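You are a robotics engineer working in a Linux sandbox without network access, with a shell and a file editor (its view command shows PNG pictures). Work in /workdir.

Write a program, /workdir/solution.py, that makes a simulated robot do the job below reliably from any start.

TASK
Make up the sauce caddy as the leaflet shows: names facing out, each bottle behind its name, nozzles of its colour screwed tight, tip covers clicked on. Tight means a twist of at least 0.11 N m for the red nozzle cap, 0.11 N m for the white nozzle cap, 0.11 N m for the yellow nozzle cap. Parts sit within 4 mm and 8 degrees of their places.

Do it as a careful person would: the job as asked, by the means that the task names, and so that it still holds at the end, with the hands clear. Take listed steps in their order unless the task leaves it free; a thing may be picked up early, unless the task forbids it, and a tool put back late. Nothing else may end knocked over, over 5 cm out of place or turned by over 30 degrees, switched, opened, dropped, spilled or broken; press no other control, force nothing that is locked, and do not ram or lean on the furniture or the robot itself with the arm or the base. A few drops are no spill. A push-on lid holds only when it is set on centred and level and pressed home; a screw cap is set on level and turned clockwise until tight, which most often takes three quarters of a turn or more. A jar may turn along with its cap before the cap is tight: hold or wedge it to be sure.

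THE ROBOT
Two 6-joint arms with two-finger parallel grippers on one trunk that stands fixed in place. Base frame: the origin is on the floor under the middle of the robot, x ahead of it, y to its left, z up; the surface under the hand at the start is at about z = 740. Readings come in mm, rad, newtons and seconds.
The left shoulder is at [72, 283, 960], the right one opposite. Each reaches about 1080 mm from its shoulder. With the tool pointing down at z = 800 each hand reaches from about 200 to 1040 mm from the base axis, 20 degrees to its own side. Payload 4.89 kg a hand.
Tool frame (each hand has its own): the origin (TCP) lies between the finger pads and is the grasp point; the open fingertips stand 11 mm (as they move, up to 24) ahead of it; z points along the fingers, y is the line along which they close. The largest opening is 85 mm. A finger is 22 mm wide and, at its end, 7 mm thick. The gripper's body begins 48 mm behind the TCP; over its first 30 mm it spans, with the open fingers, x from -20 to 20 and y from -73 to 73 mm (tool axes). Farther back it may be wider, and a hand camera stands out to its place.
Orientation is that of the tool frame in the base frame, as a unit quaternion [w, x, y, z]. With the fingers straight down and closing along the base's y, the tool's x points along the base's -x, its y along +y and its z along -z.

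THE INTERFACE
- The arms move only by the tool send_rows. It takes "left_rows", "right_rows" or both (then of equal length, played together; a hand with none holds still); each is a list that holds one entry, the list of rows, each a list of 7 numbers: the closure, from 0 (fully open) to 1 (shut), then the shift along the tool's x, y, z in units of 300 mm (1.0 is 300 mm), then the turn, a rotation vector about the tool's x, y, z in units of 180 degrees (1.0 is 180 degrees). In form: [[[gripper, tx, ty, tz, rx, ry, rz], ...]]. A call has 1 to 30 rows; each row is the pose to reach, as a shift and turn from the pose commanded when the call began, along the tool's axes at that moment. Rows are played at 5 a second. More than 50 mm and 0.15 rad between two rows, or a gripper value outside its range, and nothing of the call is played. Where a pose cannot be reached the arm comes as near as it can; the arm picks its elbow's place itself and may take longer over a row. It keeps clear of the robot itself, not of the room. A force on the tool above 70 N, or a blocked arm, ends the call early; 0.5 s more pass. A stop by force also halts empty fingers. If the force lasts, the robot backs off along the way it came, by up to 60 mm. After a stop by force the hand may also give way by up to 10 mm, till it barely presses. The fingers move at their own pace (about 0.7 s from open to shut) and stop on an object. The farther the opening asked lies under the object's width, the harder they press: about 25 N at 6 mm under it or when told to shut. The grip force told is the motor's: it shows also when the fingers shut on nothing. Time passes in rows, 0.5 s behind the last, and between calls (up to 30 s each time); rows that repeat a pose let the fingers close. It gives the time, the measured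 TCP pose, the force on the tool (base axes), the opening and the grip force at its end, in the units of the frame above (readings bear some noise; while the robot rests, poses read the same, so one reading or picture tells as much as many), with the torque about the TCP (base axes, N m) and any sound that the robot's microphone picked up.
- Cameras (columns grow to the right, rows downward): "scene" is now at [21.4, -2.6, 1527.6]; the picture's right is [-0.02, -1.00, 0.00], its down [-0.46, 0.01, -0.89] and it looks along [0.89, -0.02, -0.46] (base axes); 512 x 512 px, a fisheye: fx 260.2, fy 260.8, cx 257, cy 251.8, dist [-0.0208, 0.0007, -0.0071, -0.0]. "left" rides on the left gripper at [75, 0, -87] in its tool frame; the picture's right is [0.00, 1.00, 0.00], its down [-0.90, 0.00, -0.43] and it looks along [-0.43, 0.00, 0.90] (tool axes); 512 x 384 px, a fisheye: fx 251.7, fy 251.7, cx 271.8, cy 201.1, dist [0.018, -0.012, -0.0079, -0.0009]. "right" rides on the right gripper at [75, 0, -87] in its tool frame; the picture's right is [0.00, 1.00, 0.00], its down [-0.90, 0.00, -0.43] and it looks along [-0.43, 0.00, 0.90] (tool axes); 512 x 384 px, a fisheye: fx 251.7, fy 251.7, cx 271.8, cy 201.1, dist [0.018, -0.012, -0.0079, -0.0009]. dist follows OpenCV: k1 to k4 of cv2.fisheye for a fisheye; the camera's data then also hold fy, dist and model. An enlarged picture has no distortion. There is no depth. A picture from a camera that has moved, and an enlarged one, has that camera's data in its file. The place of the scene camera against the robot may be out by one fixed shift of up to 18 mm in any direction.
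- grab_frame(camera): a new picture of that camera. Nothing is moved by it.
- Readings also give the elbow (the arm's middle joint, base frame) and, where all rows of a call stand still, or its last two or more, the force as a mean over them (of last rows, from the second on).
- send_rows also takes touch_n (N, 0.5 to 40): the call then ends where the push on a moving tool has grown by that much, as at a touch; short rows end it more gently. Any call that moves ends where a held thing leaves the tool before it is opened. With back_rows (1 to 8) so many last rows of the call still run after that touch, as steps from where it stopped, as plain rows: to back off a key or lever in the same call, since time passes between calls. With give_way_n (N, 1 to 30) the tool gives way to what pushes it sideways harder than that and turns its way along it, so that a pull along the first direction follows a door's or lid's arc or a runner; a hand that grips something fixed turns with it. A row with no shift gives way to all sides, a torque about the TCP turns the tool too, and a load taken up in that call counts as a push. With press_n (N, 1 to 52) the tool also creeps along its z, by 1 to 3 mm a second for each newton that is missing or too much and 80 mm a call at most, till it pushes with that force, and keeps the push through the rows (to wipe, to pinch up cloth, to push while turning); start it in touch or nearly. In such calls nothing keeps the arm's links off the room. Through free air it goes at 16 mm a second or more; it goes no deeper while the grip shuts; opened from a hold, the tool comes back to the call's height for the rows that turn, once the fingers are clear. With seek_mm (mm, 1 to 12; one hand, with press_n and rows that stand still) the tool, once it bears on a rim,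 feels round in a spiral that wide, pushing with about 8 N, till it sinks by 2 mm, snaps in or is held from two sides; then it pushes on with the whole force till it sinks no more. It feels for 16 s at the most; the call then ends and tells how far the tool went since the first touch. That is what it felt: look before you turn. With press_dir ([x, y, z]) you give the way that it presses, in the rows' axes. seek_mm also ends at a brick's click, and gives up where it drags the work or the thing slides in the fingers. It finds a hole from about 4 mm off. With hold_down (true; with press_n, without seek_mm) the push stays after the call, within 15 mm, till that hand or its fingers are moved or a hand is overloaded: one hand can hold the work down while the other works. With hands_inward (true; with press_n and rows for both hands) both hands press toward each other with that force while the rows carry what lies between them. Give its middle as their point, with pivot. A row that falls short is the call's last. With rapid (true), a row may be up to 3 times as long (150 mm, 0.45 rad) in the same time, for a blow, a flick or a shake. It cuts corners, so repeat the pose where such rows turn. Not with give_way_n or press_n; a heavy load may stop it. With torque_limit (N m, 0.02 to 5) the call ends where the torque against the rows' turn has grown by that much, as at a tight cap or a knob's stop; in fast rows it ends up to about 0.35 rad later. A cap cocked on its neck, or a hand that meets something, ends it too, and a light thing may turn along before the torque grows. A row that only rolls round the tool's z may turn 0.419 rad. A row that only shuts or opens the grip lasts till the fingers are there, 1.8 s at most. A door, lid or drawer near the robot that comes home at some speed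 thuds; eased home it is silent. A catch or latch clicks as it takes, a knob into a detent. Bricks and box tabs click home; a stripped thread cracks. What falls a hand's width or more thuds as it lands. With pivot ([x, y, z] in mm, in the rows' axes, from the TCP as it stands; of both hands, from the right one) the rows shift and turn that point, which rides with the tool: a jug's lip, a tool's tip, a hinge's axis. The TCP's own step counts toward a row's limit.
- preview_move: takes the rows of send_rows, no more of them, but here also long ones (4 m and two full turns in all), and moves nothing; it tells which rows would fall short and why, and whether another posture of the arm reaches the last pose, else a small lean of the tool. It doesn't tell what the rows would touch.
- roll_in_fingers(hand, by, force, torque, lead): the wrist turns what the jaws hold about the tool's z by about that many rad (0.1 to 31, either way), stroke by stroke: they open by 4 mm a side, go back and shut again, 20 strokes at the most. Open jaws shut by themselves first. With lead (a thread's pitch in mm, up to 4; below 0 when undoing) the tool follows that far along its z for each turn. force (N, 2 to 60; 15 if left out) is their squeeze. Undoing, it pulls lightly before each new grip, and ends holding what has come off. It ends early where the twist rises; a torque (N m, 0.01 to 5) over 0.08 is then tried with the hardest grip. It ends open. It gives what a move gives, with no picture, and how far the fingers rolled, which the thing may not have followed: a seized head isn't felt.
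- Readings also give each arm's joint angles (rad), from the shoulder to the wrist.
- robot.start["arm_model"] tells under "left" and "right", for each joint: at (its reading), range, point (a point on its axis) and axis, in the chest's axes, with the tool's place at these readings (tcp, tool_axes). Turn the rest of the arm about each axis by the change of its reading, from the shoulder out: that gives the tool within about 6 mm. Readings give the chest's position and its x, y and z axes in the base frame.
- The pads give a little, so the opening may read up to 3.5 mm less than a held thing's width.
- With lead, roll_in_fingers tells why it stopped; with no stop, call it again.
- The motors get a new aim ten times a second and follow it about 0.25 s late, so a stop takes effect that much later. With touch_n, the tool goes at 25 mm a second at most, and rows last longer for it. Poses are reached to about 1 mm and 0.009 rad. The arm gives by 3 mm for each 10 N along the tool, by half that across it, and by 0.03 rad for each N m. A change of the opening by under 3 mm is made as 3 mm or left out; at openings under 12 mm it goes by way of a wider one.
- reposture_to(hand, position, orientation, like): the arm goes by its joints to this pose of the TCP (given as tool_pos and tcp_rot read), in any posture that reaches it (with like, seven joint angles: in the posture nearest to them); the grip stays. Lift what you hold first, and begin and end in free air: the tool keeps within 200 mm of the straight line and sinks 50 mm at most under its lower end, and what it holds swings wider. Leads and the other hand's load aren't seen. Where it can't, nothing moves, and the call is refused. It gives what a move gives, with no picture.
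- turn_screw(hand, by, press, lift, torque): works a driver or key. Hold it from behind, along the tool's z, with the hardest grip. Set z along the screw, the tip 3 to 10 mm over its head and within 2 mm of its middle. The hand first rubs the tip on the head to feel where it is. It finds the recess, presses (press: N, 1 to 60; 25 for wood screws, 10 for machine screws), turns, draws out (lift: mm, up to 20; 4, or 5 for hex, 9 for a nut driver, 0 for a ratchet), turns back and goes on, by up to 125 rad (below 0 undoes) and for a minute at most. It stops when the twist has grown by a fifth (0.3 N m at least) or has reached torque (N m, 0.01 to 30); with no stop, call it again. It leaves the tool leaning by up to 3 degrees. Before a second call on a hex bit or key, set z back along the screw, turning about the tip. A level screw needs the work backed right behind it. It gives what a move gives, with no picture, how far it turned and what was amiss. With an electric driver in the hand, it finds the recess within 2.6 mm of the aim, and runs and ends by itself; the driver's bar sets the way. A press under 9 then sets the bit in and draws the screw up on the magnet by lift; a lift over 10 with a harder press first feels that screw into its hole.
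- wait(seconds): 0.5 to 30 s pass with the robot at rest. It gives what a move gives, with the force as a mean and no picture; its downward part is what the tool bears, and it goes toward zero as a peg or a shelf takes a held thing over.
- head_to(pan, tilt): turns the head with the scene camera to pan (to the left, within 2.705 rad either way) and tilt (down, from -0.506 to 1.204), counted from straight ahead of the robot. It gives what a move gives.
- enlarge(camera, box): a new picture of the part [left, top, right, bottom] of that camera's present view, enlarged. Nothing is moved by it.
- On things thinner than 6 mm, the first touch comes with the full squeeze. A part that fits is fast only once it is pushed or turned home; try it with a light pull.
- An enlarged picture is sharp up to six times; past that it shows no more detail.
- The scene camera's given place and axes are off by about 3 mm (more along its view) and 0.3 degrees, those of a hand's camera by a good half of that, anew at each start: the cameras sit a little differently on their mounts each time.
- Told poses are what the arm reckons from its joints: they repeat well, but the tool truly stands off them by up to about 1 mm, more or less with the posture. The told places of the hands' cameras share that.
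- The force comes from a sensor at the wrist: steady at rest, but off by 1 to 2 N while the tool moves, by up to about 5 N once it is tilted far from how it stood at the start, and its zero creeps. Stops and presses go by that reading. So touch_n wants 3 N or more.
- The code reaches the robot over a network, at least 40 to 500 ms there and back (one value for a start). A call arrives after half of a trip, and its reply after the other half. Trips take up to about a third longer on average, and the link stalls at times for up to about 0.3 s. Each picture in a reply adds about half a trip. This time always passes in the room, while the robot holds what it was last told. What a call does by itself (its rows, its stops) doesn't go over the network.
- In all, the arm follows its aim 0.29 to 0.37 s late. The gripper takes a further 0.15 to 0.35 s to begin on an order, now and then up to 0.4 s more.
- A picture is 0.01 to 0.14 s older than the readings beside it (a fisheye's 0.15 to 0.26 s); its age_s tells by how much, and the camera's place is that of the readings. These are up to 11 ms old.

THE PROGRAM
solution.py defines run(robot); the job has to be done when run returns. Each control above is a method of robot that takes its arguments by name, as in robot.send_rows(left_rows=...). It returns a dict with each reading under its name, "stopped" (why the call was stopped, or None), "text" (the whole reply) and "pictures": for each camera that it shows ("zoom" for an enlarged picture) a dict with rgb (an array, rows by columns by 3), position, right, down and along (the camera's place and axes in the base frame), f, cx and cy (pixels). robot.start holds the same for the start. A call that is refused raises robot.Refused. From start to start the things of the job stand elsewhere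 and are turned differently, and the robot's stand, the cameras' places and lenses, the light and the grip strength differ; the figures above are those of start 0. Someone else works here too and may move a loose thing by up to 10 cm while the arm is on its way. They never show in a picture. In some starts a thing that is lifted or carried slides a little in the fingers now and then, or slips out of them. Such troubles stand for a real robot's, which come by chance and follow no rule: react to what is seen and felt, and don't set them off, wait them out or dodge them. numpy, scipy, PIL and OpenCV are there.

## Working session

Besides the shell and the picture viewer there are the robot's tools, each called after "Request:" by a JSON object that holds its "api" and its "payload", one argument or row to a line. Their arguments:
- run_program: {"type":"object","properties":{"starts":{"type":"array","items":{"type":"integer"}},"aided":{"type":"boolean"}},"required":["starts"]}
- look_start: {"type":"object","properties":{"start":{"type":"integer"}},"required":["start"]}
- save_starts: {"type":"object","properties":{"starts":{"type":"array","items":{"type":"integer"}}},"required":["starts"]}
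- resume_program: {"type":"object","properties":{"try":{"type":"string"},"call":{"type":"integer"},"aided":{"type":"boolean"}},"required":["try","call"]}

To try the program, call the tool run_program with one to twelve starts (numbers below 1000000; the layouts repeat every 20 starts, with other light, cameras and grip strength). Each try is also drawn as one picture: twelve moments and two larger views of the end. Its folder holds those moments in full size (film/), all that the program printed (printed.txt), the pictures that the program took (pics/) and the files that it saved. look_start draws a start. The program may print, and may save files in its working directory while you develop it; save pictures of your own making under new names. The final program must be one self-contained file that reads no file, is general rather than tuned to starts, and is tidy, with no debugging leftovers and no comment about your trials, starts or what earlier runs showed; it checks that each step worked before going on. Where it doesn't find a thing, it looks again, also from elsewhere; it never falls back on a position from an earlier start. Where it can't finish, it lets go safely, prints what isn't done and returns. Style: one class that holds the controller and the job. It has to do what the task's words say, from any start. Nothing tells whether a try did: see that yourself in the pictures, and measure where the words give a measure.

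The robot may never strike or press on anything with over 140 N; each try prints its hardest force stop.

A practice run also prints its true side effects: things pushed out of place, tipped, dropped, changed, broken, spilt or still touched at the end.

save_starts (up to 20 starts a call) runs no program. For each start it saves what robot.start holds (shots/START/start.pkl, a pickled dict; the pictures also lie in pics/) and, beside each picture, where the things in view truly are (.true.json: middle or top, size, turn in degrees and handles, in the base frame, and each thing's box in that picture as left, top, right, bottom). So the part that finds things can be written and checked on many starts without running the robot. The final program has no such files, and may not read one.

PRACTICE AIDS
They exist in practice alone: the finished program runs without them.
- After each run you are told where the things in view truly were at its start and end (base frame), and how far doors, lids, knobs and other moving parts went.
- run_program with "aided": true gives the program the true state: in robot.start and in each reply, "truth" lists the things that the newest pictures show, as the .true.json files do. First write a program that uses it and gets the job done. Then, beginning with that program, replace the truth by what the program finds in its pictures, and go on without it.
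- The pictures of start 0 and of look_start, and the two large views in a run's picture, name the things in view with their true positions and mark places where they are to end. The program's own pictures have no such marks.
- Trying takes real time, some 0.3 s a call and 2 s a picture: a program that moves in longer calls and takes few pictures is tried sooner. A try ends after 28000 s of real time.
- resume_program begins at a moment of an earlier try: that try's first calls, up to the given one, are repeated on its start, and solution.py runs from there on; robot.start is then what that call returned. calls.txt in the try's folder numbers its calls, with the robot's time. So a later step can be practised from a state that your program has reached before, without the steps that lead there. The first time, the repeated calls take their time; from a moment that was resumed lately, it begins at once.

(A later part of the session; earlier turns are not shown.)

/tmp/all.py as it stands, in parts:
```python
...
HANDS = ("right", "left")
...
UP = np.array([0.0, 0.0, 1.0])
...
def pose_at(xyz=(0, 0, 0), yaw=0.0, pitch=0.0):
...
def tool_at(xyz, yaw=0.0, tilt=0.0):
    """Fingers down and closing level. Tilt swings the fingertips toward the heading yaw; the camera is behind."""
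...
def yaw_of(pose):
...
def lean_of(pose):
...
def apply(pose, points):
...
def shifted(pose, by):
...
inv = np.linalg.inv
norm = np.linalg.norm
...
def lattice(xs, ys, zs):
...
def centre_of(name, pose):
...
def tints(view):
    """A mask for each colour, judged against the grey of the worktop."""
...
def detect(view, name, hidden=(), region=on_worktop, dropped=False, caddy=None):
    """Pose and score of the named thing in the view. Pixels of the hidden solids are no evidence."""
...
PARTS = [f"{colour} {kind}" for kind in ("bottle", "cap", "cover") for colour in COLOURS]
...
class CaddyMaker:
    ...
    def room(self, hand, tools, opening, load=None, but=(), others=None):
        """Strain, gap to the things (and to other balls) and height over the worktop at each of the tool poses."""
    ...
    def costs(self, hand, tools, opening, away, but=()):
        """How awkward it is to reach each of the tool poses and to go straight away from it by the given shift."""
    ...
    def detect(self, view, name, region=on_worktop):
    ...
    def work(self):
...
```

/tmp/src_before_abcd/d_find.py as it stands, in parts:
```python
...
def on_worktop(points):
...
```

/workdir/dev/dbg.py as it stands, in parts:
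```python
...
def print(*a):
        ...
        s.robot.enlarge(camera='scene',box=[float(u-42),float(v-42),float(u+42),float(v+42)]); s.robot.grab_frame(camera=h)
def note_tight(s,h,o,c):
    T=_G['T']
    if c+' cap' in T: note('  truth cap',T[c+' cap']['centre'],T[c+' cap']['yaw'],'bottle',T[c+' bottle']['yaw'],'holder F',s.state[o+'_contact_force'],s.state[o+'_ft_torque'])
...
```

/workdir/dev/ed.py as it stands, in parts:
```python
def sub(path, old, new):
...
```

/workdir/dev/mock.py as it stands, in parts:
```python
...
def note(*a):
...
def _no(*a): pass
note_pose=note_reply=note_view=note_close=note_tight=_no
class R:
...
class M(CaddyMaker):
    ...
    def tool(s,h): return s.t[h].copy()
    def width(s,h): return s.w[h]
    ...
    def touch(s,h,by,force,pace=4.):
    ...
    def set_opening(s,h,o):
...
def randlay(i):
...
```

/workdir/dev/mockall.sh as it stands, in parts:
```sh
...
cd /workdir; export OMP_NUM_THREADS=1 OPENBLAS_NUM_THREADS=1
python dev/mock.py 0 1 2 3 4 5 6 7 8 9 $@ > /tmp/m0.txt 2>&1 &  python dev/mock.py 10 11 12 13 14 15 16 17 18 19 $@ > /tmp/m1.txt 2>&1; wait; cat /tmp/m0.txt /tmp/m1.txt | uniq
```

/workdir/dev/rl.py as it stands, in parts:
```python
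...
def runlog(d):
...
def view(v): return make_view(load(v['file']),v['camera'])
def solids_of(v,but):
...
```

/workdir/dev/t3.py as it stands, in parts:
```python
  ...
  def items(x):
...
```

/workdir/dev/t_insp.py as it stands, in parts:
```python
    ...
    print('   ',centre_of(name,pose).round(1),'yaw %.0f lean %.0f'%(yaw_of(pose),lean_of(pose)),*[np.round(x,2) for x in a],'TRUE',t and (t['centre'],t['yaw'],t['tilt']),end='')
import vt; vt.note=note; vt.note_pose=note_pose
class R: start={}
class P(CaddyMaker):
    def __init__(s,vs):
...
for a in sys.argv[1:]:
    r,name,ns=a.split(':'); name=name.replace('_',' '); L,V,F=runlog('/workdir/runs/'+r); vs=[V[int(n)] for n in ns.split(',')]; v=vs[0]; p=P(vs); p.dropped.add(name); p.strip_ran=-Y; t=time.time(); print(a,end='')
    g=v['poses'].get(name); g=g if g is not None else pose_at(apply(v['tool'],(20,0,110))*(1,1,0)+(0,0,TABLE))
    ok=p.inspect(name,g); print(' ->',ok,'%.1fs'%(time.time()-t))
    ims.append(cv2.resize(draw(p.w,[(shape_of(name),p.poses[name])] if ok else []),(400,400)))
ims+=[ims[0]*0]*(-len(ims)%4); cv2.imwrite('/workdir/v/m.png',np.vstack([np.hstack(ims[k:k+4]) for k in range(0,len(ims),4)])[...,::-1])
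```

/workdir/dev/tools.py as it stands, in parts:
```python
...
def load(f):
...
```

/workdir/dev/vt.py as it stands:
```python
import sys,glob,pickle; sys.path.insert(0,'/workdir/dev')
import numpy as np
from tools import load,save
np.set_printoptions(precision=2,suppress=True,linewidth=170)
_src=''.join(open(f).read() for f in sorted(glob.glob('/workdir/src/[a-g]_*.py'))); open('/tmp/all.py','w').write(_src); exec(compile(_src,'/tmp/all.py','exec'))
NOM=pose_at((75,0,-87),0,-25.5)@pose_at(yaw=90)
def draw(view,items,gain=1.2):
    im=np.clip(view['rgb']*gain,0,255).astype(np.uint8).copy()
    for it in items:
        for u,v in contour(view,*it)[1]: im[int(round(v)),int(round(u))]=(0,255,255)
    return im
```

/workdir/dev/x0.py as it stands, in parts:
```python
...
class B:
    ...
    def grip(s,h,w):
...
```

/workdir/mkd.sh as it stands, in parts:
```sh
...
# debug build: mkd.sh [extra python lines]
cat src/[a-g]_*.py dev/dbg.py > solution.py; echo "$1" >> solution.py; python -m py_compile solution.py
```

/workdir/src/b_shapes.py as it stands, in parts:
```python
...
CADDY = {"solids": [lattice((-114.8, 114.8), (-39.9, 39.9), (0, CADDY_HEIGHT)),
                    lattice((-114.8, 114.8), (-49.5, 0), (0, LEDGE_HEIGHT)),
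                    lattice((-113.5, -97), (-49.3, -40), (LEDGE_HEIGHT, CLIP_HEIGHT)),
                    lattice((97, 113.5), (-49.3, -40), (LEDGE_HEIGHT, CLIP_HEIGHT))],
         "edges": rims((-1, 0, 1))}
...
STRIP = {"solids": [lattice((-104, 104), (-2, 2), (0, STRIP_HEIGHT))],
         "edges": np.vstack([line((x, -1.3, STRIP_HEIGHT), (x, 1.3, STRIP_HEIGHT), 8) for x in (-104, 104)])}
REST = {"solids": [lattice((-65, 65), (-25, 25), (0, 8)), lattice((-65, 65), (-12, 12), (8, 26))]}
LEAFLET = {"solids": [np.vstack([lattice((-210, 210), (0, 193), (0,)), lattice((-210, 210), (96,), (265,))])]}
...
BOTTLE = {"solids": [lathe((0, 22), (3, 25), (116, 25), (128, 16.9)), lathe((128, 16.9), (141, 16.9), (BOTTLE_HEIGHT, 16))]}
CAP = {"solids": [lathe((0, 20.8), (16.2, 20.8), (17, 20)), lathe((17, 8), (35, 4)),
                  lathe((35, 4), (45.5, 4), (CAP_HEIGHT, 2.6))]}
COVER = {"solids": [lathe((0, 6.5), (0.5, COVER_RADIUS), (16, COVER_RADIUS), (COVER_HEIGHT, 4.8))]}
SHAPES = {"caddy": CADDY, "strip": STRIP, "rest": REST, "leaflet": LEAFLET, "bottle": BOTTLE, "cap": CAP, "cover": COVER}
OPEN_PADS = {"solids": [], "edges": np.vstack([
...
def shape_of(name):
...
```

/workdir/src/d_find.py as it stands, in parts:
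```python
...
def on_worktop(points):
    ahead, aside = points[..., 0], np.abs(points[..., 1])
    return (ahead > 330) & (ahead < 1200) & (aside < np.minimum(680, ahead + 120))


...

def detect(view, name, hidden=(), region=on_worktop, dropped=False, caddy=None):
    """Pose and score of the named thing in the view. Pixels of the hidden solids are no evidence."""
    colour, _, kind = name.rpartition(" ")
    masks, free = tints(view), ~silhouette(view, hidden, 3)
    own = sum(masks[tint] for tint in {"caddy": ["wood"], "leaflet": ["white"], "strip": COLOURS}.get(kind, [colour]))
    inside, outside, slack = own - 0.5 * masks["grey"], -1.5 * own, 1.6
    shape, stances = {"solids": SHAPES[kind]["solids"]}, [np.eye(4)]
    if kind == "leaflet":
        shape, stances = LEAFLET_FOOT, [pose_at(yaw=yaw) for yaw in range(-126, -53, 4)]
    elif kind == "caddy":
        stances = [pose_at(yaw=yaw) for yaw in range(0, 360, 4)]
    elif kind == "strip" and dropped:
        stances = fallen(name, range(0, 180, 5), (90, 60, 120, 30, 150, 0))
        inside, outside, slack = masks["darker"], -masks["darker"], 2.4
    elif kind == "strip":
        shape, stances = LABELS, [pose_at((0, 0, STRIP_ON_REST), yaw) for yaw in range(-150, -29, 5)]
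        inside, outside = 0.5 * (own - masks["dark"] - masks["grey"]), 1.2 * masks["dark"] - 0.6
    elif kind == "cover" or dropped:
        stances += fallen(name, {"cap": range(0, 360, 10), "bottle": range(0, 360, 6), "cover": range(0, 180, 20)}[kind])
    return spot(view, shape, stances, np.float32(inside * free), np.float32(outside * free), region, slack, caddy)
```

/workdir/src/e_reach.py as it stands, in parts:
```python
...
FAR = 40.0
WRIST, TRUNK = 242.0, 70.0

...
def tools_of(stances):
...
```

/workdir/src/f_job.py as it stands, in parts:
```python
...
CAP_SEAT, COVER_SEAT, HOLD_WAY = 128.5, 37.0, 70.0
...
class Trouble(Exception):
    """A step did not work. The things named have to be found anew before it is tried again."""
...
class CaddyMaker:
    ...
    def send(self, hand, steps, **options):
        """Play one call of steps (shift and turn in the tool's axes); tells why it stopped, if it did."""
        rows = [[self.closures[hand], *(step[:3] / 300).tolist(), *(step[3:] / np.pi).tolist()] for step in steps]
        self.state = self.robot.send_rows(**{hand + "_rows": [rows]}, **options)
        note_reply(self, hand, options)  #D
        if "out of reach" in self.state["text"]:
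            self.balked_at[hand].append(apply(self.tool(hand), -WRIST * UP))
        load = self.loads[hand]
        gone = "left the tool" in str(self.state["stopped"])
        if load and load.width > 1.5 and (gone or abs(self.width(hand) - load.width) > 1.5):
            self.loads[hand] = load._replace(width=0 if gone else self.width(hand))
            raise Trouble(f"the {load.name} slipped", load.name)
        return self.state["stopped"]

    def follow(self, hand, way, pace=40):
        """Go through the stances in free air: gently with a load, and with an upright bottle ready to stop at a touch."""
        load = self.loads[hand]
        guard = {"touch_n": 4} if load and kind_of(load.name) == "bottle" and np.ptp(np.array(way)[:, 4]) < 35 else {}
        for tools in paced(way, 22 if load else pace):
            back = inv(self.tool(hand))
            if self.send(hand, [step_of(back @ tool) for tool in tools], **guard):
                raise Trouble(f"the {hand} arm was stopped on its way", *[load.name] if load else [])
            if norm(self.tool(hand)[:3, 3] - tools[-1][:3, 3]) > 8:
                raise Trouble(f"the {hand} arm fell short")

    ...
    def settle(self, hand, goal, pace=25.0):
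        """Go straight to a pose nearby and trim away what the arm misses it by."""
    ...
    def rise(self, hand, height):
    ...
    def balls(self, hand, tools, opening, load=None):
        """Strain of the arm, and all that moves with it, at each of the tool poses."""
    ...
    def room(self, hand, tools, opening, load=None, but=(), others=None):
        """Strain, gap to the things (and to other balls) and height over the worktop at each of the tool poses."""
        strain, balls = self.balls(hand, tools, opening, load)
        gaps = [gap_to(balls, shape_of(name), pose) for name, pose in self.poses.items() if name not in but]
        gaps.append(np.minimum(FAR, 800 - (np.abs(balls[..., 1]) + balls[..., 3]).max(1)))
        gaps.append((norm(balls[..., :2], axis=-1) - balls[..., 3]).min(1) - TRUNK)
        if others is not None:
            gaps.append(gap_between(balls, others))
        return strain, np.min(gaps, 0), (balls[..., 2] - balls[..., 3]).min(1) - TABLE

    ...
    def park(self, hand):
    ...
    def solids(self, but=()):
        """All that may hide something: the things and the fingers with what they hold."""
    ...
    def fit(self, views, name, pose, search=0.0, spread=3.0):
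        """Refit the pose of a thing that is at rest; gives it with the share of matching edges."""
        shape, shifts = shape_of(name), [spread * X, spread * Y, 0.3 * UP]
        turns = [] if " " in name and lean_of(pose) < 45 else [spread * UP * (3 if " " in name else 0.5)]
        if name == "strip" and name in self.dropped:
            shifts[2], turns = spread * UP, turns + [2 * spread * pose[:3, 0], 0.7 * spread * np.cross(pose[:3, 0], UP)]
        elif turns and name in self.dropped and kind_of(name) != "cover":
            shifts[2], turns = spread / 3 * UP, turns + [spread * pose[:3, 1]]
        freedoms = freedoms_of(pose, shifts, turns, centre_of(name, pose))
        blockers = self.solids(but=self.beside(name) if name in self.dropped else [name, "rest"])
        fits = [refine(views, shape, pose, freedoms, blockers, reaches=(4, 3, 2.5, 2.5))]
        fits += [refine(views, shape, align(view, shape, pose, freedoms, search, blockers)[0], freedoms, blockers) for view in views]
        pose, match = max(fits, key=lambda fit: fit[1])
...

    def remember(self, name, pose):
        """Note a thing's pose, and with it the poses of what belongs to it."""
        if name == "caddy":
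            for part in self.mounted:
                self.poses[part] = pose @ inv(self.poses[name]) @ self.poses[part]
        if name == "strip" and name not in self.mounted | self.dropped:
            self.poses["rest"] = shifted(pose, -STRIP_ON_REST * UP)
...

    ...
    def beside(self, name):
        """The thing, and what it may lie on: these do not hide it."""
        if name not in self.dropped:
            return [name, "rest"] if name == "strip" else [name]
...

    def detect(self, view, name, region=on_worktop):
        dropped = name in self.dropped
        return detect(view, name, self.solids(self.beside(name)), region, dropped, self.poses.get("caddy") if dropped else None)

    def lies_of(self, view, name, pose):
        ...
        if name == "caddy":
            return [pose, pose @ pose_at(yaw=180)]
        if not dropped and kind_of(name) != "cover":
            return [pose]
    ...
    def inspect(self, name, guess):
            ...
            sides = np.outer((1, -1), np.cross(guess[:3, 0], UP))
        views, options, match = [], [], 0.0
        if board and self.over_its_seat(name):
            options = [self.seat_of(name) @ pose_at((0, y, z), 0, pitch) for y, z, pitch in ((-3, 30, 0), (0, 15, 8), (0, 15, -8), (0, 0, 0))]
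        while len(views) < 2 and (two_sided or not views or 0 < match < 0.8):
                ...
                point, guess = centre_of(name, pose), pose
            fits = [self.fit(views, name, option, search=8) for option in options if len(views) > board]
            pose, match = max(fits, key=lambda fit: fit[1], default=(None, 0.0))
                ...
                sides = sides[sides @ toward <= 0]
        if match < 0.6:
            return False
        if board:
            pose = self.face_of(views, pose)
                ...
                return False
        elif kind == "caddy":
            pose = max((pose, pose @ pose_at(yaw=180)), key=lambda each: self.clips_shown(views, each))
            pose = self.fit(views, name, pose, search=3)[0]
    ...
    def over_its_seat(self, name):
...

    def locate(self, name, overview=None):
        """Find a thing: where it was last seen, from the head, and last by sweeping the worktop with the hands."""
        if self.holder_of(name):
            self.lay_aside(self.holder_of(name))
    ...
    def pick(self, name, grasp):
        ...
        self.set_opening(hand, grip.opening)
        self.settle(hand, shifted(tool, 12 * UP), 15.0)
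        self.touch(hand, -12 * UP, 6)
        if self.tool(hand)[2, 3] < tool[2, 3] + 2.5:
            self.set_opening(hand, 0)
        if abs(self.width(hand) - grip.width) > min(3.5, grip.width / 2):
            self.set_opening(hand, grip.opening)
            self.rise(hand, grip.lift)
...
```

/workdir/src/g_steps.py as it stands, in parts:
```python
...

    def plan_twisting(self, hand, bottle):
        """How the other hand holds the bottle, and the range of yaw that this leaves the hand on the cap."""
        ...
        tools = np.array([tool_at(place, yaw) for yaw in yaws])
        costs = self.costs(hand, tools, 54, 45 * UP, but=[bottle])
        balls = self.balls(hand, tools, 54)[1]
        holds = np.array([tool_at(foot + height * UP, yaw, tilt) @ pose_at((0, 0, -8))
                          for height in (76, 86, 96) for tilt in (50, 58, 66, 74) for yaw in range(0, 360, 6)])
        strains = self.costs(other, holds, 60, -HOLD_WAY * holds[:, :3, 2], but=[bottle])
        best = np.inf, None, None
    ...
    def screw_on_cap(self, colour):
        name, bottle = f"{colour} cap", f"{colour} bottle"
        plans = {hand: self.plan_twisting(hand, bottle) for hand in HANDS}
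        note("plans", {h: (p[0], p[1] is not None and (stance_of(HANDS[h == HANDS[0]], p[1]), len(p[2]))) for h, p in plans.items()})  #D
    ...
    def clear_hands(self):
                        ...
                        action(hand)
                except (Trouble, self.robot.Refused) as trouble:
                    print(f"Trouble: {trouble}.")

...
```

```bash
cd /workdir; cat dev/ed.py; python - <<'E'
import sys; sys.path.insert(0,'dev')
from rl import *
np.set_printoptions(precision=1,suppress=True,linewidth=200)
class R: start={}
L,V,F=runlog('runs/020_start58')
v=V[min(k for k in V if k>=358)]
m=CaddyMaker(R()); m.poses=dict(v['poses']); foot=m.poses['white bottle'][:3,3]; y0=yaw_of(m.poses['caddy'])
for dy in (0,2,4,6,8):
  for h in (76,86,96):
    holds=np.array([tool_at(foot + h * UP, y0+90+dy, tilt) @ pose_at((0, 0, -8)) for tilt in (50,58,66,74)])
    print(dy,h,[m.room(hand,holds,60,but=['white bottle'])[1] for hand in HANDS][0],[m.costs(hand,holds,60,-70*holds[:,:3,2],but=['white bottle']) for hand in HANDS])
E
python - <<'E'
import pickle,numpy as np,sys
sys.path.insert(0,'/workdir/dev')
from vt import *
for T in pickle.load(open('/workdir/dev/layouts.pkl','rb')): print(T['caddy'][:2,3].round(),round(yaw_of(T['caddy'])),end='; ')
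E
```

```text
def sub(path, old, new):
    path='/workdir/src/'+path if '/' not in path else path
    s=open(path).read(); assert s.count(old)==1,(path,old[:70],s.count(old)); open(path,'w').write(s.replace(old,new))
def between(path, a, b, new):
    path='/workdir/src/'+path if '/' not in path else path
    s=open(path).read(); assert s.count(a)==1,(a,s.count(a)); i=s.index(a); j=s.index(b,i) if b else len(s); open(path,'w').write(s[:i]+new+s[j:])
0 76 [-2.2  0.1  2.2  3.8] [array([inf,  4.,  3., inf]), array([inf,  4.,  3., inf])]
0 86 [-2.2  0.1  2.2  3.8] [array([inf,  4.,  3., inf]), array([inf,  4.,  3., inf])]
0 96 [-0.4  0.1  2.2  3.8] [array([inf,  4.,  3., inf]), array([inf,  4.,  3., inf])]
2 76 [-3.7 -1.7  0.4  2. ] [array([inf, inf, 3.8, inf]), array([inf, inf, 3.8, inf])]
2 86 [-3.7 -1.7  0.4  2. ] [array([inf, inf, 3.8, inf]), array([inf, inf, 3.8, inf])]
2 96 [-1.7 -1.7  0.4  2. ] [array([inf, inf, 3.8, inf]), array([inf, inf, 3.8, inf])]
4 76 [-5.2 -3.3 -1.4  0.2] [array([inf, inf, inf, inf]), array([inf, inf, inf, inf])]
4 86 [-5.2 -3.3 -1.4  0.2] [array([inf, inf, inf, inf]), array([inf, inf, inf, inf])]
4 96 [-2.9 -3.2 -1.4  0.2] [array([inf, inf, inf, inf]), array([inf, inf, inf, inf])]
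6 76 [-6.6 -4.9 -3.2 -1.6] [array([inf, inf, inf, inf]), array([inf, inf, inf, inf])]
6 86 [-6.6 -4.9 -3.2 -1.6] [array([inf, inf, inf, inf]), array([inf, inf, inf, inf])]
6 96 [-4.1 -4.6 -3.2 -1.6] [array([inf, inf, inf, inf]), array([inf, inf, inf, inf])]
8 76 [-8.  -6.5 -4.9 -3.4] [array([inf, inf, inf, inf]), array([inf, inf, inf, inf])]
8 86 [-8.  -6.5 -4.9 -3.4] [array([inf, inf, inf, inf]), array([inf, inf, inf, inf])]
8 96 [-5.3 -5.8 -4.9 -3.4] [array([inf, inf, inf, inf]), array([inf, inf, inf, inf])]
[640.  12.] 104; [ 716. -146.] 92; [627. -73.] -80; [631.  -2.] -94; [719. -58.] -87; [812. -92.] -87; [723. 106.] -85; [658. 102.] -97; [777.  93.] 7; [663.  15.] -121; [755. -56.] -89; [ 732. -129.] -114; [620.  42.] 175; [637. -63.] -100; [ 768. -127.] -163; [633. -70.] -89; [482.  77.] 5; [827. -69.] -84; [808. -12.] -94; [636.  -7.] -15; 
```

```bash
cd /workdir; python - <<'E'
import sys; sys.path.insert(0,'dev')
from rl import *
L,V,F=runlog('runs/020_start47')
ims=[]
for n in (53,55):
    v=V[n]; w=view(v); t=v['truth']['strip']; print(t['centre'],t['yaw'],t['tilt'],apply(inv(v['poses']['caddy']),t['centre']),v['truth']['caddy']['centre'],v['poses']['caddy'][:3,3],w['rgb'].shape,w['f'])
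    ims.append(np.dstack([tints(w)['darker']*255]*3).astype(np.uint8))
    P,s=detect(w,'strip',solids_of(v,['strip']),on_worktop,True,v['poses']['caddy']); print(s, P is not None and centre_of('strip',P))
    P,s=detect(w,'strip',solids_of(v,['strip','caddy']),on_worktop,True,v['poses']['caddy']); print(s, P is not None and centre_of('strip',P))
cv2.imwrite('v/m.png',np.hstack(ims))
E
```

```text
[658.0, 46.0, 791.0] -92.0 90 [55.97  7.28 50.91] [653.0, 103.0, 764.0] [658.   102.44 740.09] (512, 512, 3) 312.2
0.3695133 [680.92 -95.39 755.48]
0.87036216 [659.28  45.84 791.  ]
[658.0, 46.0, 791.0] -92.0 90 [55.97  7.28 50.91] [653.0, 103.0, 764.0] [658.   102.44 740.09] (512, 512, 3) 310.1
0.36253497 [608.09 -96.62 764.82]
0.52293086 [661.33  91.   791.  ]
```

View /workdir/v/m.png

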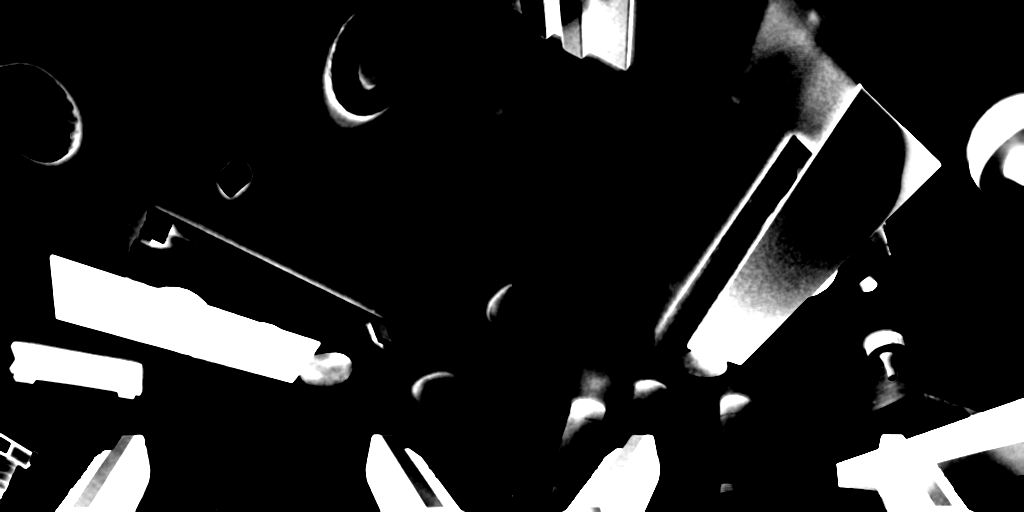

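```bash
cd /workdir; cp -r src /tmp/src_before21; python - <<'E'
import sys; sys.path.insert(0,'dev')
from ed import *
# holder directions follow the caddy
sub('g_steps.py','''        holds = np.array([tool_at(foot + height * UP, yaw, tilt) @ pose_at((0, 0, -8))
                          for height in (76, 86, 96) for tilt in (50, 58, 66, 74) for yaw in range(0, 360, 6)])
        strains = self.costs(other, holds, 60, -HOLD_WAY * holds[:, :3, 2], but=[bottle])''',
'''        holds = np.array([tool_at(foot + height * UP, yaw_of(self.poses["caddy"]) + yaw, tilt) @ pose_at((0, 0, -8))
                          for height in (76, 86, 96) for tilt in (50, 60, 66, 73) for yaw in range(0, 360, 6)])
        strains = self.costs(other, holds, 60, -HOLD_WAY * holds[:, :3, 2], but=[bottle, cap])''')
sub('g_steps.py','def plan_twisting(self, hand, bottle):','def plan_twisting(self, hand, bottle, cap):')
sub('g_steps.py','costs = self.costs(hand, tools, 54, 45 * UP, but=[bottle])','costs = self.costs(hand, tools, 54, 45 * UP, but=[bottle, cap])')
sub('g_steps.py','self.plan_twisting(hand, bottle) for','self.plan_twisting(hand, bottle, name) for')
sub('g_steps.py','''        except (Trouble, self.robot.Refused) as trouble:
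            print(f"Giving up''','''        except Exception as trouble:
            note_error()  #D
            print(f"Giving up''')
# shapes
sub('b_shapes.py','''SHAPES = {"caddy": CADDY, "strip": STRIP, "rest": REST, "leaflet": LEAFLET, "bottle": BOTTLE, "cap": CAP, "cover": COVER}''',
'''LEEWAY = {"solids": [lattice((-200, 200), (-130, 130), (0, 195))]}
SHAPES = {"caddy": CADDY, "strip": STRIP, "rest": REST, "leaflet": LEAFLET, "bottle": BOTTLE, "cap": CAP, "cover": COVER,
          "leeway": LEEWAY}''')
# detection
sub('d_find.py','''def detect(view, name, hidden=(), region=on_worktop, dropped=False, caddy=None):
    """Pose and score of the named thing in the view. Pixels of the hidden solids are no evidence."""''',
'''def detect(view, name, hidden=(), region=on_worktop, dropped=False, caddy=None):
    """Pose and score of the named thing in the view. Pixels of the hidden solids are no evidence.

    The caddy's pose is given where the thing may lie on it or, for the caddy itself, where parts are mounted on it.
    """''')
sub('d_find.py','''        stances = [pose_at(yaw=yaw) for yaw in range(0, 360, 4)]
''','''        stances = [pose_at(yaw=yaw) for yaw in range(0, 360, 4)]
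        if caddy is not None:
            inside = inside + 0.5 * (1 - masks["grey"] - own)
            stances, caddy = [pose_at(yaw=yaw_of(caddy) + yaw) for yaw in range(-45, 46, 3)], None
''')
sub('d_find.py','''        inside, outside, slack = masks["darker"], -masks["darker"], 2.4''','''        inside, outside, slack = masks["darker"] * ~masks["wood"], -masks["darker"] * ~masks["wood"], 2.4''')
sub('d_find.py','(ahead > 330)','(ahead > 345)')
# the other shoulder
sub('e_reach.py','WRIST, TRUNK = 242.0, 70.0','WRIST, TRUNK, SHOULDER = 242.0, 70.0, 115.0')
sub('f_job.py','''        gaps.append((norm(balls[..., :2], axis=-1) - balls[..., 3]).min(1) - TRUNK)
''','''        for post, radius in (((0, 0), TRUNK), ((72, 283 if hand == "right" else -283), SHOULDER)):
            gaps.append((norm(balls[..., :2] - post, axis=-1) - balls[..., 3]).min(1) - radius)
''')
sub('f_job.py','''            self.balked_at[hand].append(apply(self.tool(hand), -WRIST * UP))
        load''','''            self.shun(hand, self.tool(hand))
        load''')
sub('f_job.py','''    def follow(self, hand, way, pace=40):''','''    def shun(self, hand, tool):
        """Plan round this pose from now on, where there is another way."""
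        self.balked_at[hand].append(apply(tool, -WRIST * UP))

    def follow(self, hand, way, pace=40):''')
sub('f_job.py','''                raise Trouble(f"the {hand} arm fell short")''','''                self.shun(hand, tools_of(way[-1])[0])
                raise Trouble(f"the {hand} arm fell short")''')
# loaded caddy
sub('f_job.py','''        blockers = self.solids(but=self.beside(name) if name in self.dropped else [name, "rest"])
''','''        blockers = self.solids(but=self.beside(name) + ["rest"] * (name not in self.dropped))
        blockers += [apply(place, solid) for part, place in self.riders(name, pose).items() for solid in shape_of(part)["solids"]]
''')
sub('f_job.py','''    def remember(self, name, pose):
        """Note a thing's pose, and with it the poses of what belongs to it."""
        if name == "caddy":
            for part in self.mounted:
                self.poses[part] = pose @ inv(self.poses[name]) @ self.poses[part]
''','''    def riders(self, name, pose):
        """The poses of the parts that move with the thing, if it has this pose."""
        return {part: pose @ inv(self.poses[name]) @ self.poses[part] for part in self.mounted if name == "caddy"}

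    def remember(self, name, pose):
        """Note a thing's pose, and with it the poses of what belongs to it."""
        self.poses.update(self.riders(name, pose))
        if name == "caddy":
            self.poses.pop("leeway", None)
''')
sub('f_job.py','''        """The thing, and what it may lie on: these do not hide it."""
        if name not in self.dropped:''','''        """The thing, what it may lie on and what moves with it: these do not hide it."""
        if name == "caddy":
            return [name, "leeway", *self.mounted]
        if name not in self.dropped:''')
sub('f_job.py','''        return detect(view, name, self.solids(self.beside(name)), region, dropped, self.poses.get("caddy") if dropped else None)''',
'''        caddy = self.poses.get("caddy") if dropped or name == "caddy" and self.mounted else None
        return detect(view, name, self.solids(self.beside(name) + ["caddy"] * dropped), region, dropped, caddy)''')
sub('f_job.py','''            return [pose, pose @ pose_at(yaw=180)]
''','''            return [pose] if self.mounted else [pose, pose @ pose_at(yaw=180)]
''')
sub('f_job.py','''        if board and self.over_its_seat(name):
''','''        if kind == "caddy" and self.mounted:
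            distance, radius, options = 260, 250, [guess]
        if board and self.over_its_seat(name):
''')
sub('f_job.py','''        elif kind == "caddy":
            pose = max(''','''        elif kind == "caddy" and not self.mounted:
            pose = max(''')
sub('f_job.py','''        if match < 0.6:
            return False
''','''        if match < 0.6 or not on_worktop(centre_of(name, pose)):
            return False
''')
sub('f_job.py','''    def locate(self, name, overview=None):
        """Find a thing: where it was last seen, from the head, and last by sweeping the worktop with the hands."""
''','''    def stand_off(self):
        """Take the hands straight up and away, and keep them well off the filled caddy till it is measured anew."""
        self.poses["leeway"] = self.poses["caddy"]
        for hand in sorted(HANDS, key=lambda hand: -self.tool(hand)[2, 3]):
            height = self.room(hand, self.tool(hand)[None], self.width(hand), self.loads[hand])[2][0]
            if height < 215:
                self.rise(hand, 215 - height)
                self.park(hand)

    def locate(self, name, overview=None):
        """Find a thing: where it was last seen, from the head, and last by sweeping the worktop with the hands."""
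        if name == "caddy" and self.mounted:
            self.stand_off()
''')
# a blocked pick
sub('f_job.py','''        self.settle(hand, shifted(tool, 12 * UP), 15.0)
        self.touch(hand, -12 * UP, 6)
        if self.tool(hand)[2, 3] < tool[2, 3] + 2.5:
            self.set_opening(hand, 0)
        if abs(self.width(hand) - grip.width) > min(3.5, grip.width / 2):
''','''        feel = grip.lift if name in self.dropped else 12
        self.settle(hand, shifted(tool, feel * UP), 15.0)
        self.touch(hand, -feel * UP, 6)
        if self.tool(hand)[2, 3] > tool[2, 3] + 2.5:
            self.rise(hand, tool[2, 3] + grip.lift - self.tool(hand)[2, 3])
            self.shun(hand, tool)
            raise Trouble(f"the fingers met something beside the {name}", "caddy", name)
        self.set_opening(hand, 0)
        if abs(self.width(hand) - grip.width) > min(3.5, grip.width / 2):
''')
s=open('dev/dbg.py').read()
s=s.replace("def note_tight(","def note_error(): note(_tb.format_exc()[-1200:])\ndef note_tight(")
open('dev/dbg.py','w').write(s)
s=open('dev/mock.py').read()
s=s.replace("note_pose=note_reply","def note_error():\n    import traceback\n    if sys.exc_info()[0] is not Trouble: traceback.print_exc()\nnote_pose=note_reply")
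open('dev/mock.py','w').write(s)
E
for r in 28 40 53 55 57 58; do echo == $r; bash dev/pr.sh 020_start$r | grep -i "inspect caddy\|SPOILT\|Trouble.*caddy\|search caddy" | cut -c1-170 | sed -n 3,14p; done
```

```text
== 28
#47 SPOILT square_strip
#84 Trouble: the caddy is not where it was.
#90 inspect caddy [778.4  87.1 764.8] yaw 7.4 0.93 [0.98 0.78] err [ 0.5 -1.1  0.8] dyaw 0.4
#92 inspect caddy [778.1  88.  765.8] yaw 7.3 0.87 [0.84 0.84 0.83 0.83] err [ 0.1 -0.2  1.8] dyaw 0.3
#117 SPOILT stand_bottle
#153 Trouble: the caddy is not where it was.
#158 inspect caddy [776.8  89.5 764.5] yaw 7.3 0.86 [0.95 0.83] err [-1.1  1.3  0.5] dyaw 0.3
#160 inspect caddy [776.7  89.2 764.5] yaw 7.2 0.25 [0.94 0.77] err [-1.2  1.   0.5] dyaw 0.2
#461 SPOILT click_on_cover
#483 inspect caddy NONE
#485 inspect caddy NONE
#489 search caddy [766.7  98.5 764.5] yaw -172.0 0.34 err [-11.3  10.3   0.5] dyaw -179.0
== 40
#47 SPOILT square_strip
#69 Trouble: the caddy is not where it was.
#74 inspect caddy [646.6  13.  764.5] yaw 103.4 0.96 [0.96 0.79] err [1.8 0.  0.5] dyaw -0.6
#76 inspect caddy [645.9  13.1 764.8] yaw 103.6 0.62 [0.79 0.79 0.73 0.72] err [1.1 0.1 0.8] dyaw -0.4
#102 SPOILT stand_bottle
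#154 Trouble: the caddy is not where it was.
#158 inspect caddy NONE
#160 inspect caddy [644.5  13.1 764.6] yaw 103.3 0.67 [0.86 0.79] err [-0.3  0.1  0.6] dyaw -0.7
#438 SPOILT click_on_cover
#462 inspect caddy NONE
#464 inspect caddy NONE
#468 search caddy [637.2  14.6 764.5] yaw 104.0 0.23 err [-7.6  1.7  0.5] dyaw 0.0
== 53
#46 SPOILT square_strip
#48 Trouble: the caddy is not where it was.
#52 inspect caddy [632.2 -61.6 764.5] yaw -100.1 0.77 [0.87 0.82] err [-0.  -0.5  0.5] dyaw -0.1
#54 inspect caddy [632.3 -61.4 764.5] yaw -100.3 0.64 [0.83 0.83 0.82 0.82] err [ 0.1 -0.3  0.5] dyaw -0.3
#78 SPOILT stand_bottle
#129 Trouble: the caddy is not where it was.
#133 inspect caddy [634.2 -61.6 764.5] yaw -100.5 0.63 [0.99 0.95] err [1.  0.4 0.5] dyaw -0.5
#135 inspect caddy [634.2 -61.6 764.5] yaw -100.4 0.31 [0.95 0.88] err [1.  0.4 0.5] dyaw -0.4
#429 SPOILT click_on_cover
#453 inspect caddy NONE
#455 inspect caddy [576.3  20.1 764.5] yaw -10.2 0.36 [0.26 0.18] err [-56.9  82.1   0.5] dyaw 89.8
#460 search caddy [643.6 -48.3 764.5] yaw -100.0 0.46 err [10.4 13.8  0.5] dyaw 0.0
== 55
#47 SPOILT square_strip
#69 Trouble: the caddy is not where it was.
#74 inspect caddy [621.8 -69.5 764.5] yaw -86.9 0.77 [0.85 0.77] err [ 0.6 -1.5  0.5] dyaw 0.1
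#76 inspect caddy [621.6 -69.2 764.5] yaw -87.2 0.55 [0.83 0.83 0.78 0.77] err [ 0.4 -1.2  0.5] dyaw -0.2
#100 SPOILT stand_bottle
#156 Trouble: the caddy is not where it was.
#165 inspect caddy [623.3 -68.8 764.7] yaw -87.0 0.72 [0.95 0.84] err [ 1.1 -0.8  0.7] dyaw -0.0
#167 inspect caddy [623.4 -68.9 764.5] yaw -87.1 0.44 [0.81 0.76 0.53 0.46] err [ 1.2 -0.9  0.5] dyaw -0.1
#349 inspect caddy NONE
#351 inspect caddy NONE
#355 search caddy [623.6 -69.2 764.5] yaw -88.0 0.30 err [ 1.4 -1.2  0.5] dyaw -1.0
#357 search caddy [632.8 -70.5 764.5] yaw 92.0 0.14 err [10.6 -2.5  0.5] dyaw 179.0
== 57
#48 SPOILT square_strip
#50 Trouble: the caddy is not where it was.
#55 inspect caddy [822.6 -70.4 764.5] yaw -84.1 0.90 [0.88 0.8 ] err [ 0.4 -0.5  0.5] dyaw -0.1
#57 inspect caddy [822.2 -70.3 764.5] yaw -84.1 0.66 [0.81 0.8  0.79 0.79] err [-0.  -0.4  0.5] dyaw -0.1
#83 SPOILT stand_bottle
#134 Trouble: the caddy is not where it was.
#139 inspect caddy [823.3 -70.6 764.5] yaw -83.9 0.86 [0.99 0.76] err [ 0.1 -0.6  0.5] dyaw 0.1
#141 inspect caddy [823.5 -70.5 764.5] yaw -83.9 0.49 [0.97 0.77 0.41 0.36] err [ 0.3 -0.5  0.5] dyaw 0.1
#481 SPOILT click_on_cover
#533 inspect caddy NONE
#535 inspect caddy NONE
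#539 search caddy [825.5 -64.3 764.5] yaw -84.0 0.47 err [2.3 5.7 0.5] dyaw -0.0
== 58
#47 SPOILT square_strip
#68 Trouble: the caddy is not where it was.
#73 inspect caddy [813.2 -13.  764.5] yaw 86.1 0.70 [0.88 0.84] err [10.  -1.   0.5] dyaw -179.9
#75 inspect caddy [804.2 -12.3 764.5] yaw -93.9 0.68 [0.88 0.88 0.85 0.85] err [ 1.  -0.2  0.5] dyaw 0.1
#135 SPOILT stand_bottle
#196 Trouble: the caddy is not where it was.
#200 inspect caddy [805.  -11.9 765. ] yaw -93.7 0.52 [0.98 0.91] err [0.8 0.1 1. ] dyaw 0.3
#202 inspect caddy [804.9 -11.9 764.9] yaw -93.8 0.54 [0.97 0.97 0.83 0.83] err [0.7 0.1 0.9] dyaw 0.2
#364 inspect caddy NONE
#368 inspect caddy NONE
#372 search caddy [ 926.  -175.   764.5] yaw -4.0 0.16 err [ 121.8 -162.9    0.5] dyaw 90.0
#374 search caddy [810.3 -62.5 764.5] yaw -100.0 -0.00 err [  6.1 -50.5   0.5] dyaw -6.0
```

```bash
cd /workdir; python - <<'E'
s=open('dev/t_insp.py').read()
s=s.replace("p.dropped.add(name); ","p.dropped.update([name]*(name!='caddy')); p.mounted={k for k,q in p.poses.items() if name=='caddy' and k in PARTS+['strip'] and norm((q-p.poses['caddy'])[:2,3])<85 and q[2,3]>748.5 and lean_of(q)<5}; ")
s=s.replace("ims.append(cv2","print(); ims.append(cv2") if 0 else s
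s=s.replace("end='')\nimport vt","end='\\n')\nimport vt")
open('dev/t_insp.py','w').write(s)
E
python dev/t_insp.py 020_start28:caddy:483,485 020_start40:caddy:462,464 020_start40:caddy:158,160 020_start53:caddy:453,455 020_start55:caddy:349,351 020_start57:caddy:533,535 020_start58:caddy:364,368 020_start47:strip:53,55
```

```text
020_start28:caddy:483,485    [778.7  87.  764.8] yaw 8 lean 0 0.56 [0.95 0.21] TRUE ([778.0, 88.0, 764.0], 7.0, 0)
    [777.7  89.5 765.2] yaw 7 lean 0 0.62 [0.86 0.43 0.13] TRUE ([778.0, 88.0, 764.0], 7.0, 0)
 -> True 13.4s
020_start40:caddy:462,464    [647.   13.1 764.5] yaw 103 lean 0 0.79 [0.97 0.75] TRUE ([645.0, 13.0, 764.0], 104.0, 0)
    [646.   13.1 765. ] yaw 104 lean 0 0.58 [0.86 0.53 0.28] TRUE ([645.0, 13.0, 764.0], 104.0, 0)
 -> True 13.4s
020_start40:caddy:158,160    [601.2  -4.7 764.5] yaw 106 lean 0 0.3 [0.21] TRUE ([645.0, 13.0, 764.0], 104.0, 0)
    [644.4  13.  764.5] yaw 103 lean 0 0.66 [0.88 0.18] TRUE ([645.0, 13.0, 764.0], 104.0, 0)
 -> True 12.3s
020_start53:caddy:453,455    [634.2 -62.  764.5] yaw -100 lean 0 0.53 [0.92 0.36] TRUE ([633.0, -62.0, 764.0], -100.0, 0)
    [633.8 -61.5 764.6] yaw -100 lean 0 0.52 [0.94 0.32 0.18] TRUE ([633.0, -62.0, 764.0], -100.0, 0)
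 -> True 15.6s
020_start55:caddy:349,351    [624.7 -68.5 764.5] yaw -87 lean 0 0.71 [0.99 0.98] TRUE ([622.0, -68.0, 764.0], -87.0, 0)
    [624.4 -68.5 764.7] yaw -87 lean 0 0.62 [0.81 0.79 0.37] TRUE ([622.0, -68.0, 764.0], -87.0, 0)
 -> True 13.4s
020_start57:caddy:533,535    [836.2 -69.1 764.6] yaw -84 lean 0 0.52 [0.62 0.58] TRUE ([823.0, -70.0, 764.0], -84.0, 0)
    [836.1 -69.1 764.6] yaw -84 lean 0 0.53 [0.49 0.43 0.2 ] TRUE ([823.0, -70.0, 764.0], -84.0, 0)
 -> False 14.6s
020_start58:caddy:364,368    [805.5 -13.3 764.5] yaw -94 lean 0 0.67 [0.88 0.88] TRUE ([804.0, -12.0, 764.0], -94.0, 0)
    [805.  -11.5 764.9] yaw -94 lean 0 0.61 [0.82 0.82 0.39] TRUE ([804.0, -12.0, 764.0], -94.0, 0)
 -> True 15.5s
020_start47:strip:53,55    NONE 0.8734688 []
    [658.4  47.8 790.8] yaw 87 lean 88 0.53 [0.91 0.91 0.91 0.9 ] TRUE ([658.0, 46.0, 791.0], -92.0, 90)
 -> True 25.8s
```

View /workdir/v/m.png

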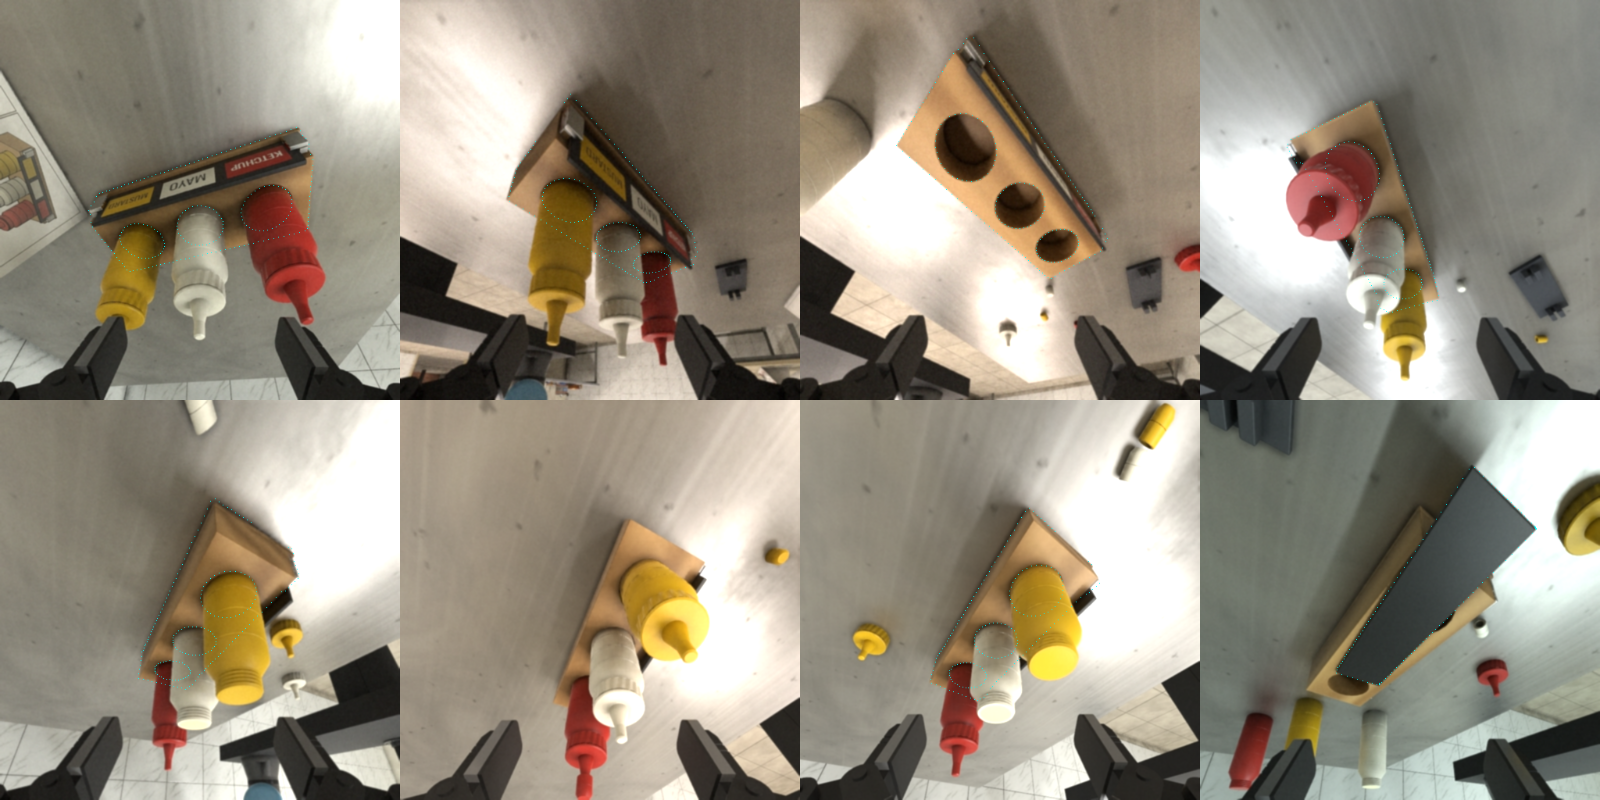

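```bash
cd /workdir; python - <<'E'
import sys; sys.path.insert(0,'dev')
from ed import *
sub('f_job.py','views, options, match = [], [], 0.0','views, options, match, search = [], [], 0.0, 8')
sub('f_job.py','distance, radius, options = 260, 250, [guess]','distance, radius, options, search = 260, 250, [guess], 18')
sub('f_job.py','self.fit(views, name, option, search=8)','self.fit(views, name, option, search)')
E
python dev/t_insp.py 020_start57:caddy:533,535; cat dev/mockall.sh; time bash dev/mockall.sh
```

```text
020_start57:caddy:533,535    [864.8 -66.  764.5] yaw -84 lean 0 0.52 [0.58 0.5 ] TRUE ([823.0, -70.0, 764.0], -84.0, 0)
    [824.1 -70.3 764.5] yaw -84 lean 0 0.53 [0.73 0.43 0.19] TRUE ([823.0, -70.0, 764.0], -84.0, 0)
 -> True 15.1s
#!/bin/bash
cd /workdir; export OMP_NUM_THREADS=1 OPENBLAS_NUM_THREADS=1
python dev/mock.py 0 1 2 3 4 5 6 7 8 9 $@ > /tmp/m0.txt 2>&1 &  python dev/mock.py 10 11 12 13 14 15 16 17 18 19 $@ > /tmp/m1.txt 2>&1; wait; cat /tmp/m0.txt /tmp/m1.txt | uniq
The caddy is made up.
0 | ok | 239 | calls 459s cpu 5s | relay red cap
The caddy is made up.
1 | ok | 244 | calls 469s cpu 6s | relay white cap
The caddy is made up.
2 | ok | 222 | calls 424s cpu 5s
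The caddy is made up.
3 | ok | 230 | calls 451s cpu 5s
The caddy is made up.
4 | ok | 225 | calls 447s cpu 5s
The caddy is made up.
5 | ok | 240 | calls 454s cpu 9s | relay yellow cap
The caddy is made up.
6 | ok | 223 | calls 418s cpu 4s
The caddy is made up.
7 | ok | 225 | calls 426s cpu 4s
The caddy is made up.
8 | ok | 252 | calls 444s cpu 15s
The caddy is made up.
9 | ok | 221 | calls 422s cpu 4s
The caddy is made up.
10 | ok | 229 | calls 441s cpu 5s
The caddy is made up.
11 | ok | 228 | calls 438s cpu 5s
The caddy is made up.
12 | ok | 236 | calls 428s cpu 10s
The caddy is made up.
13 | ok | 223 | calls 422s cpu 5s
The caddy is made up.
14 | ok | 229 | calls 452s cpu 5s
The caddy is made up.
15 | ok | 223 | calls 423s cpu 5s
The caddy is made up.
16 | ok | 235 | calls 432s cpu 10s
The caddy is made up.
17 | ok | 240 | calls 453s cpu 7s | relay red cap
The caddy is made up.
18 | ok | 238 | calls 453s cpu 6s | relay yellow cap
The caddy is made up.
19 | ok | 236 | calls 444s cpu 6s | relay white cap
real	1m9.257s
user	2m15.065s
sys	0m1.523s
```

```bash
cd /workdir; export OMP_NUM_THREADS=1 OPENBLAS_NUM_THREADS=1; (timeout 560 python dev/mock.py $(seq 20 49) > /tmp/m0.txt 2>&1 & timeout 560 python dev/mock.py $(seq 50 79) > /tmp/m1.txt 2>&1; wait); cat /tmp/m0.txt /tmp/m1.txt | grep -v "made up" | uniq | cut -c1-150 | grep -v "^[0-9]* | ok | [0-9]* | calls [0-9]*s cpu [0-9]*s\( | relay [a-z]* cap\)*$"; cat /tmp/m0.txt /tmp/m1.txt | grep -c "| ok"
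```

```text
21 | ok | 256 | calls 457s cpu 14s | SEATVIEW [[-450.19  551.67  457.5 ]
 [ 180.56  -75.11  203.09]]
25 | ok | 284 | calls 511s cpu 24s | cost red cap 8 | cost white cap 8 | draw yellow cap | relay white cap | relay yellow cap
34 | ok | 246 | calls 480s cpu 6s | relay white cover
36 | ok | 249 | calls 462s cpu 18s | TIGHT 6 z23 None | relay white cap
38 | ok | 284 | calls 486s cpu 25s | cost red cap 7 | relay white cap | relay yellow cap
Trouble: no hand reaches the place of the yellow cap.
Giving up: no hand reaches the place of the yellow cap.
Not done: yellow cap, red cover, white cover, yellow cover.
47 | FAIL caddy [691.82 137.9 ] 70 | 151 | calls 282s cpu 5s | NOVIEW caddy
Trouble: no hand reaches the place of the yellow cap.
Giving up: no hand reaches the place of the yellow cap.
Not done: yellow cap, red cover, white cover, yellow cover.
51 | FAIL caddy [ 793.51 -156.03] -22 | 166 | calls 304s cpu 11s | NOVIEW caddy
Trouble: no hand reaches the place of the white cap.
Giving up: no hand reaches the place of the white cap.
Not done: white cap, yellow cap, red cover, white cover, yellow cover.
57 | FAIL caddy [804.62 -84.34] -28 | 131 | calls 249s cpu 4s | NOVIEW caddy | relay red cap
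Trouble: no hand reaches the place of the red cap.
Giving up: no hand reaches the place of the red cap.
Not done: red cap, white cap, yellow cap, red cover, white cover, yellow cover.
58 | FAIL caddy [829.81 -32.57] -111 | 80 | calls 148s cpu 3s | NOVIEW caddy
61 | ok | 252 | calls 446s cpu 9s | cost white cap 7
67 | ok | 248 | calls 436s cpu 11s | cost red cap 8
Trouble: no hand reaches the place of the red cap.
Giving up: no hand reaches the place of the red cap.
Not done: red cap, white cap, yellow cap, red cover, white cover, yellow cover.
74 | FAIL caddy [ 823.67 -123.88] -156 | 81 | calls 160s cpu 3s | NOVIEW caddy
Trouble: no hand reaches the place of the white cap.
Giving up: no hand reaches the place of the white cap.
Not done: white cap, yellow cap, red cover, white cover, yellow cover.
77 | FAIL caddy [806.42 -85.14] -42 | 131 | calls 245s cpu 4s | NOVIEW caddy | relay red cap
78 | ok | 242 | calls 469s cpu 6s | OUT:follow | relay yellow cap
54
```

```bash
cd /workdir; cat > dev/t_tw.py <<'E'
import sys; sys.argv+=['-x']; sys.path.insert(0,'dev')
import mock; from mock import *
def run1(i):
    T=randlay(i); m=M(T)
    f=m.screw_on_cap
    def g(c):
        b,n=c+' bottle',c+' cap'
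        if min(m.plan_twisting(h,b,n)[0] for h in HANDS)==np.inf:
            print(i,c,m.poses['caddy'][:2,3],round(yaw_of(m.poses['caddy'])),'bottle',m.poses[b][:2,3])
            for k in list(m.poses):
                if k in (b,'caddy'): continue
                p=m.poses.pop(k); r=[round(float(m.plan_twisting(h,b,n)[0]),1) for h in HANDS]; m.poses[k]=p
                if min(r)<np.inf: print('    without',k,p[:2,3],round(yaw_of(p)),r)
            raise KeyboardInterrupt
        f(c)
    m.screw_on_cap=g
    try: m.work()
    except KeyboardInterrupt: pass
for i in map(int,sys.argv[1:-1]): run1(i)
E
OMP_NUM_THREADS=1 python dev/t_tw.py 47 51 57 58 74 77
```

```text
47 yellow [691.82 137.9 ] 70 bottle [715.89 205.76]
    without white bottle [691.82 137.9 ] 70 [inf, 2.5]
51 yellow [ 793.51 -156.03] -22 bottle [ 860.16 -183.28]
    without white bottle [ 793.51 -156.03] -22 [2.8, inf]
57 white [804.62 -84.34] -28 bottle [804.62 -84.34]
    without red bottle [740.86 -50.89] -28 [2.1, inf]
58 red [829.81 -32.57] -111 bottle [855.24  34.79]
74 red [ 823.67 -123.88] -156 bottle [889.42 -94.53]
77 white [806.42 -85.14] -42 bottle [806.42 -85.14]
    without red bottle [753.13 -36.73] -42 [4.1, inf]
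```

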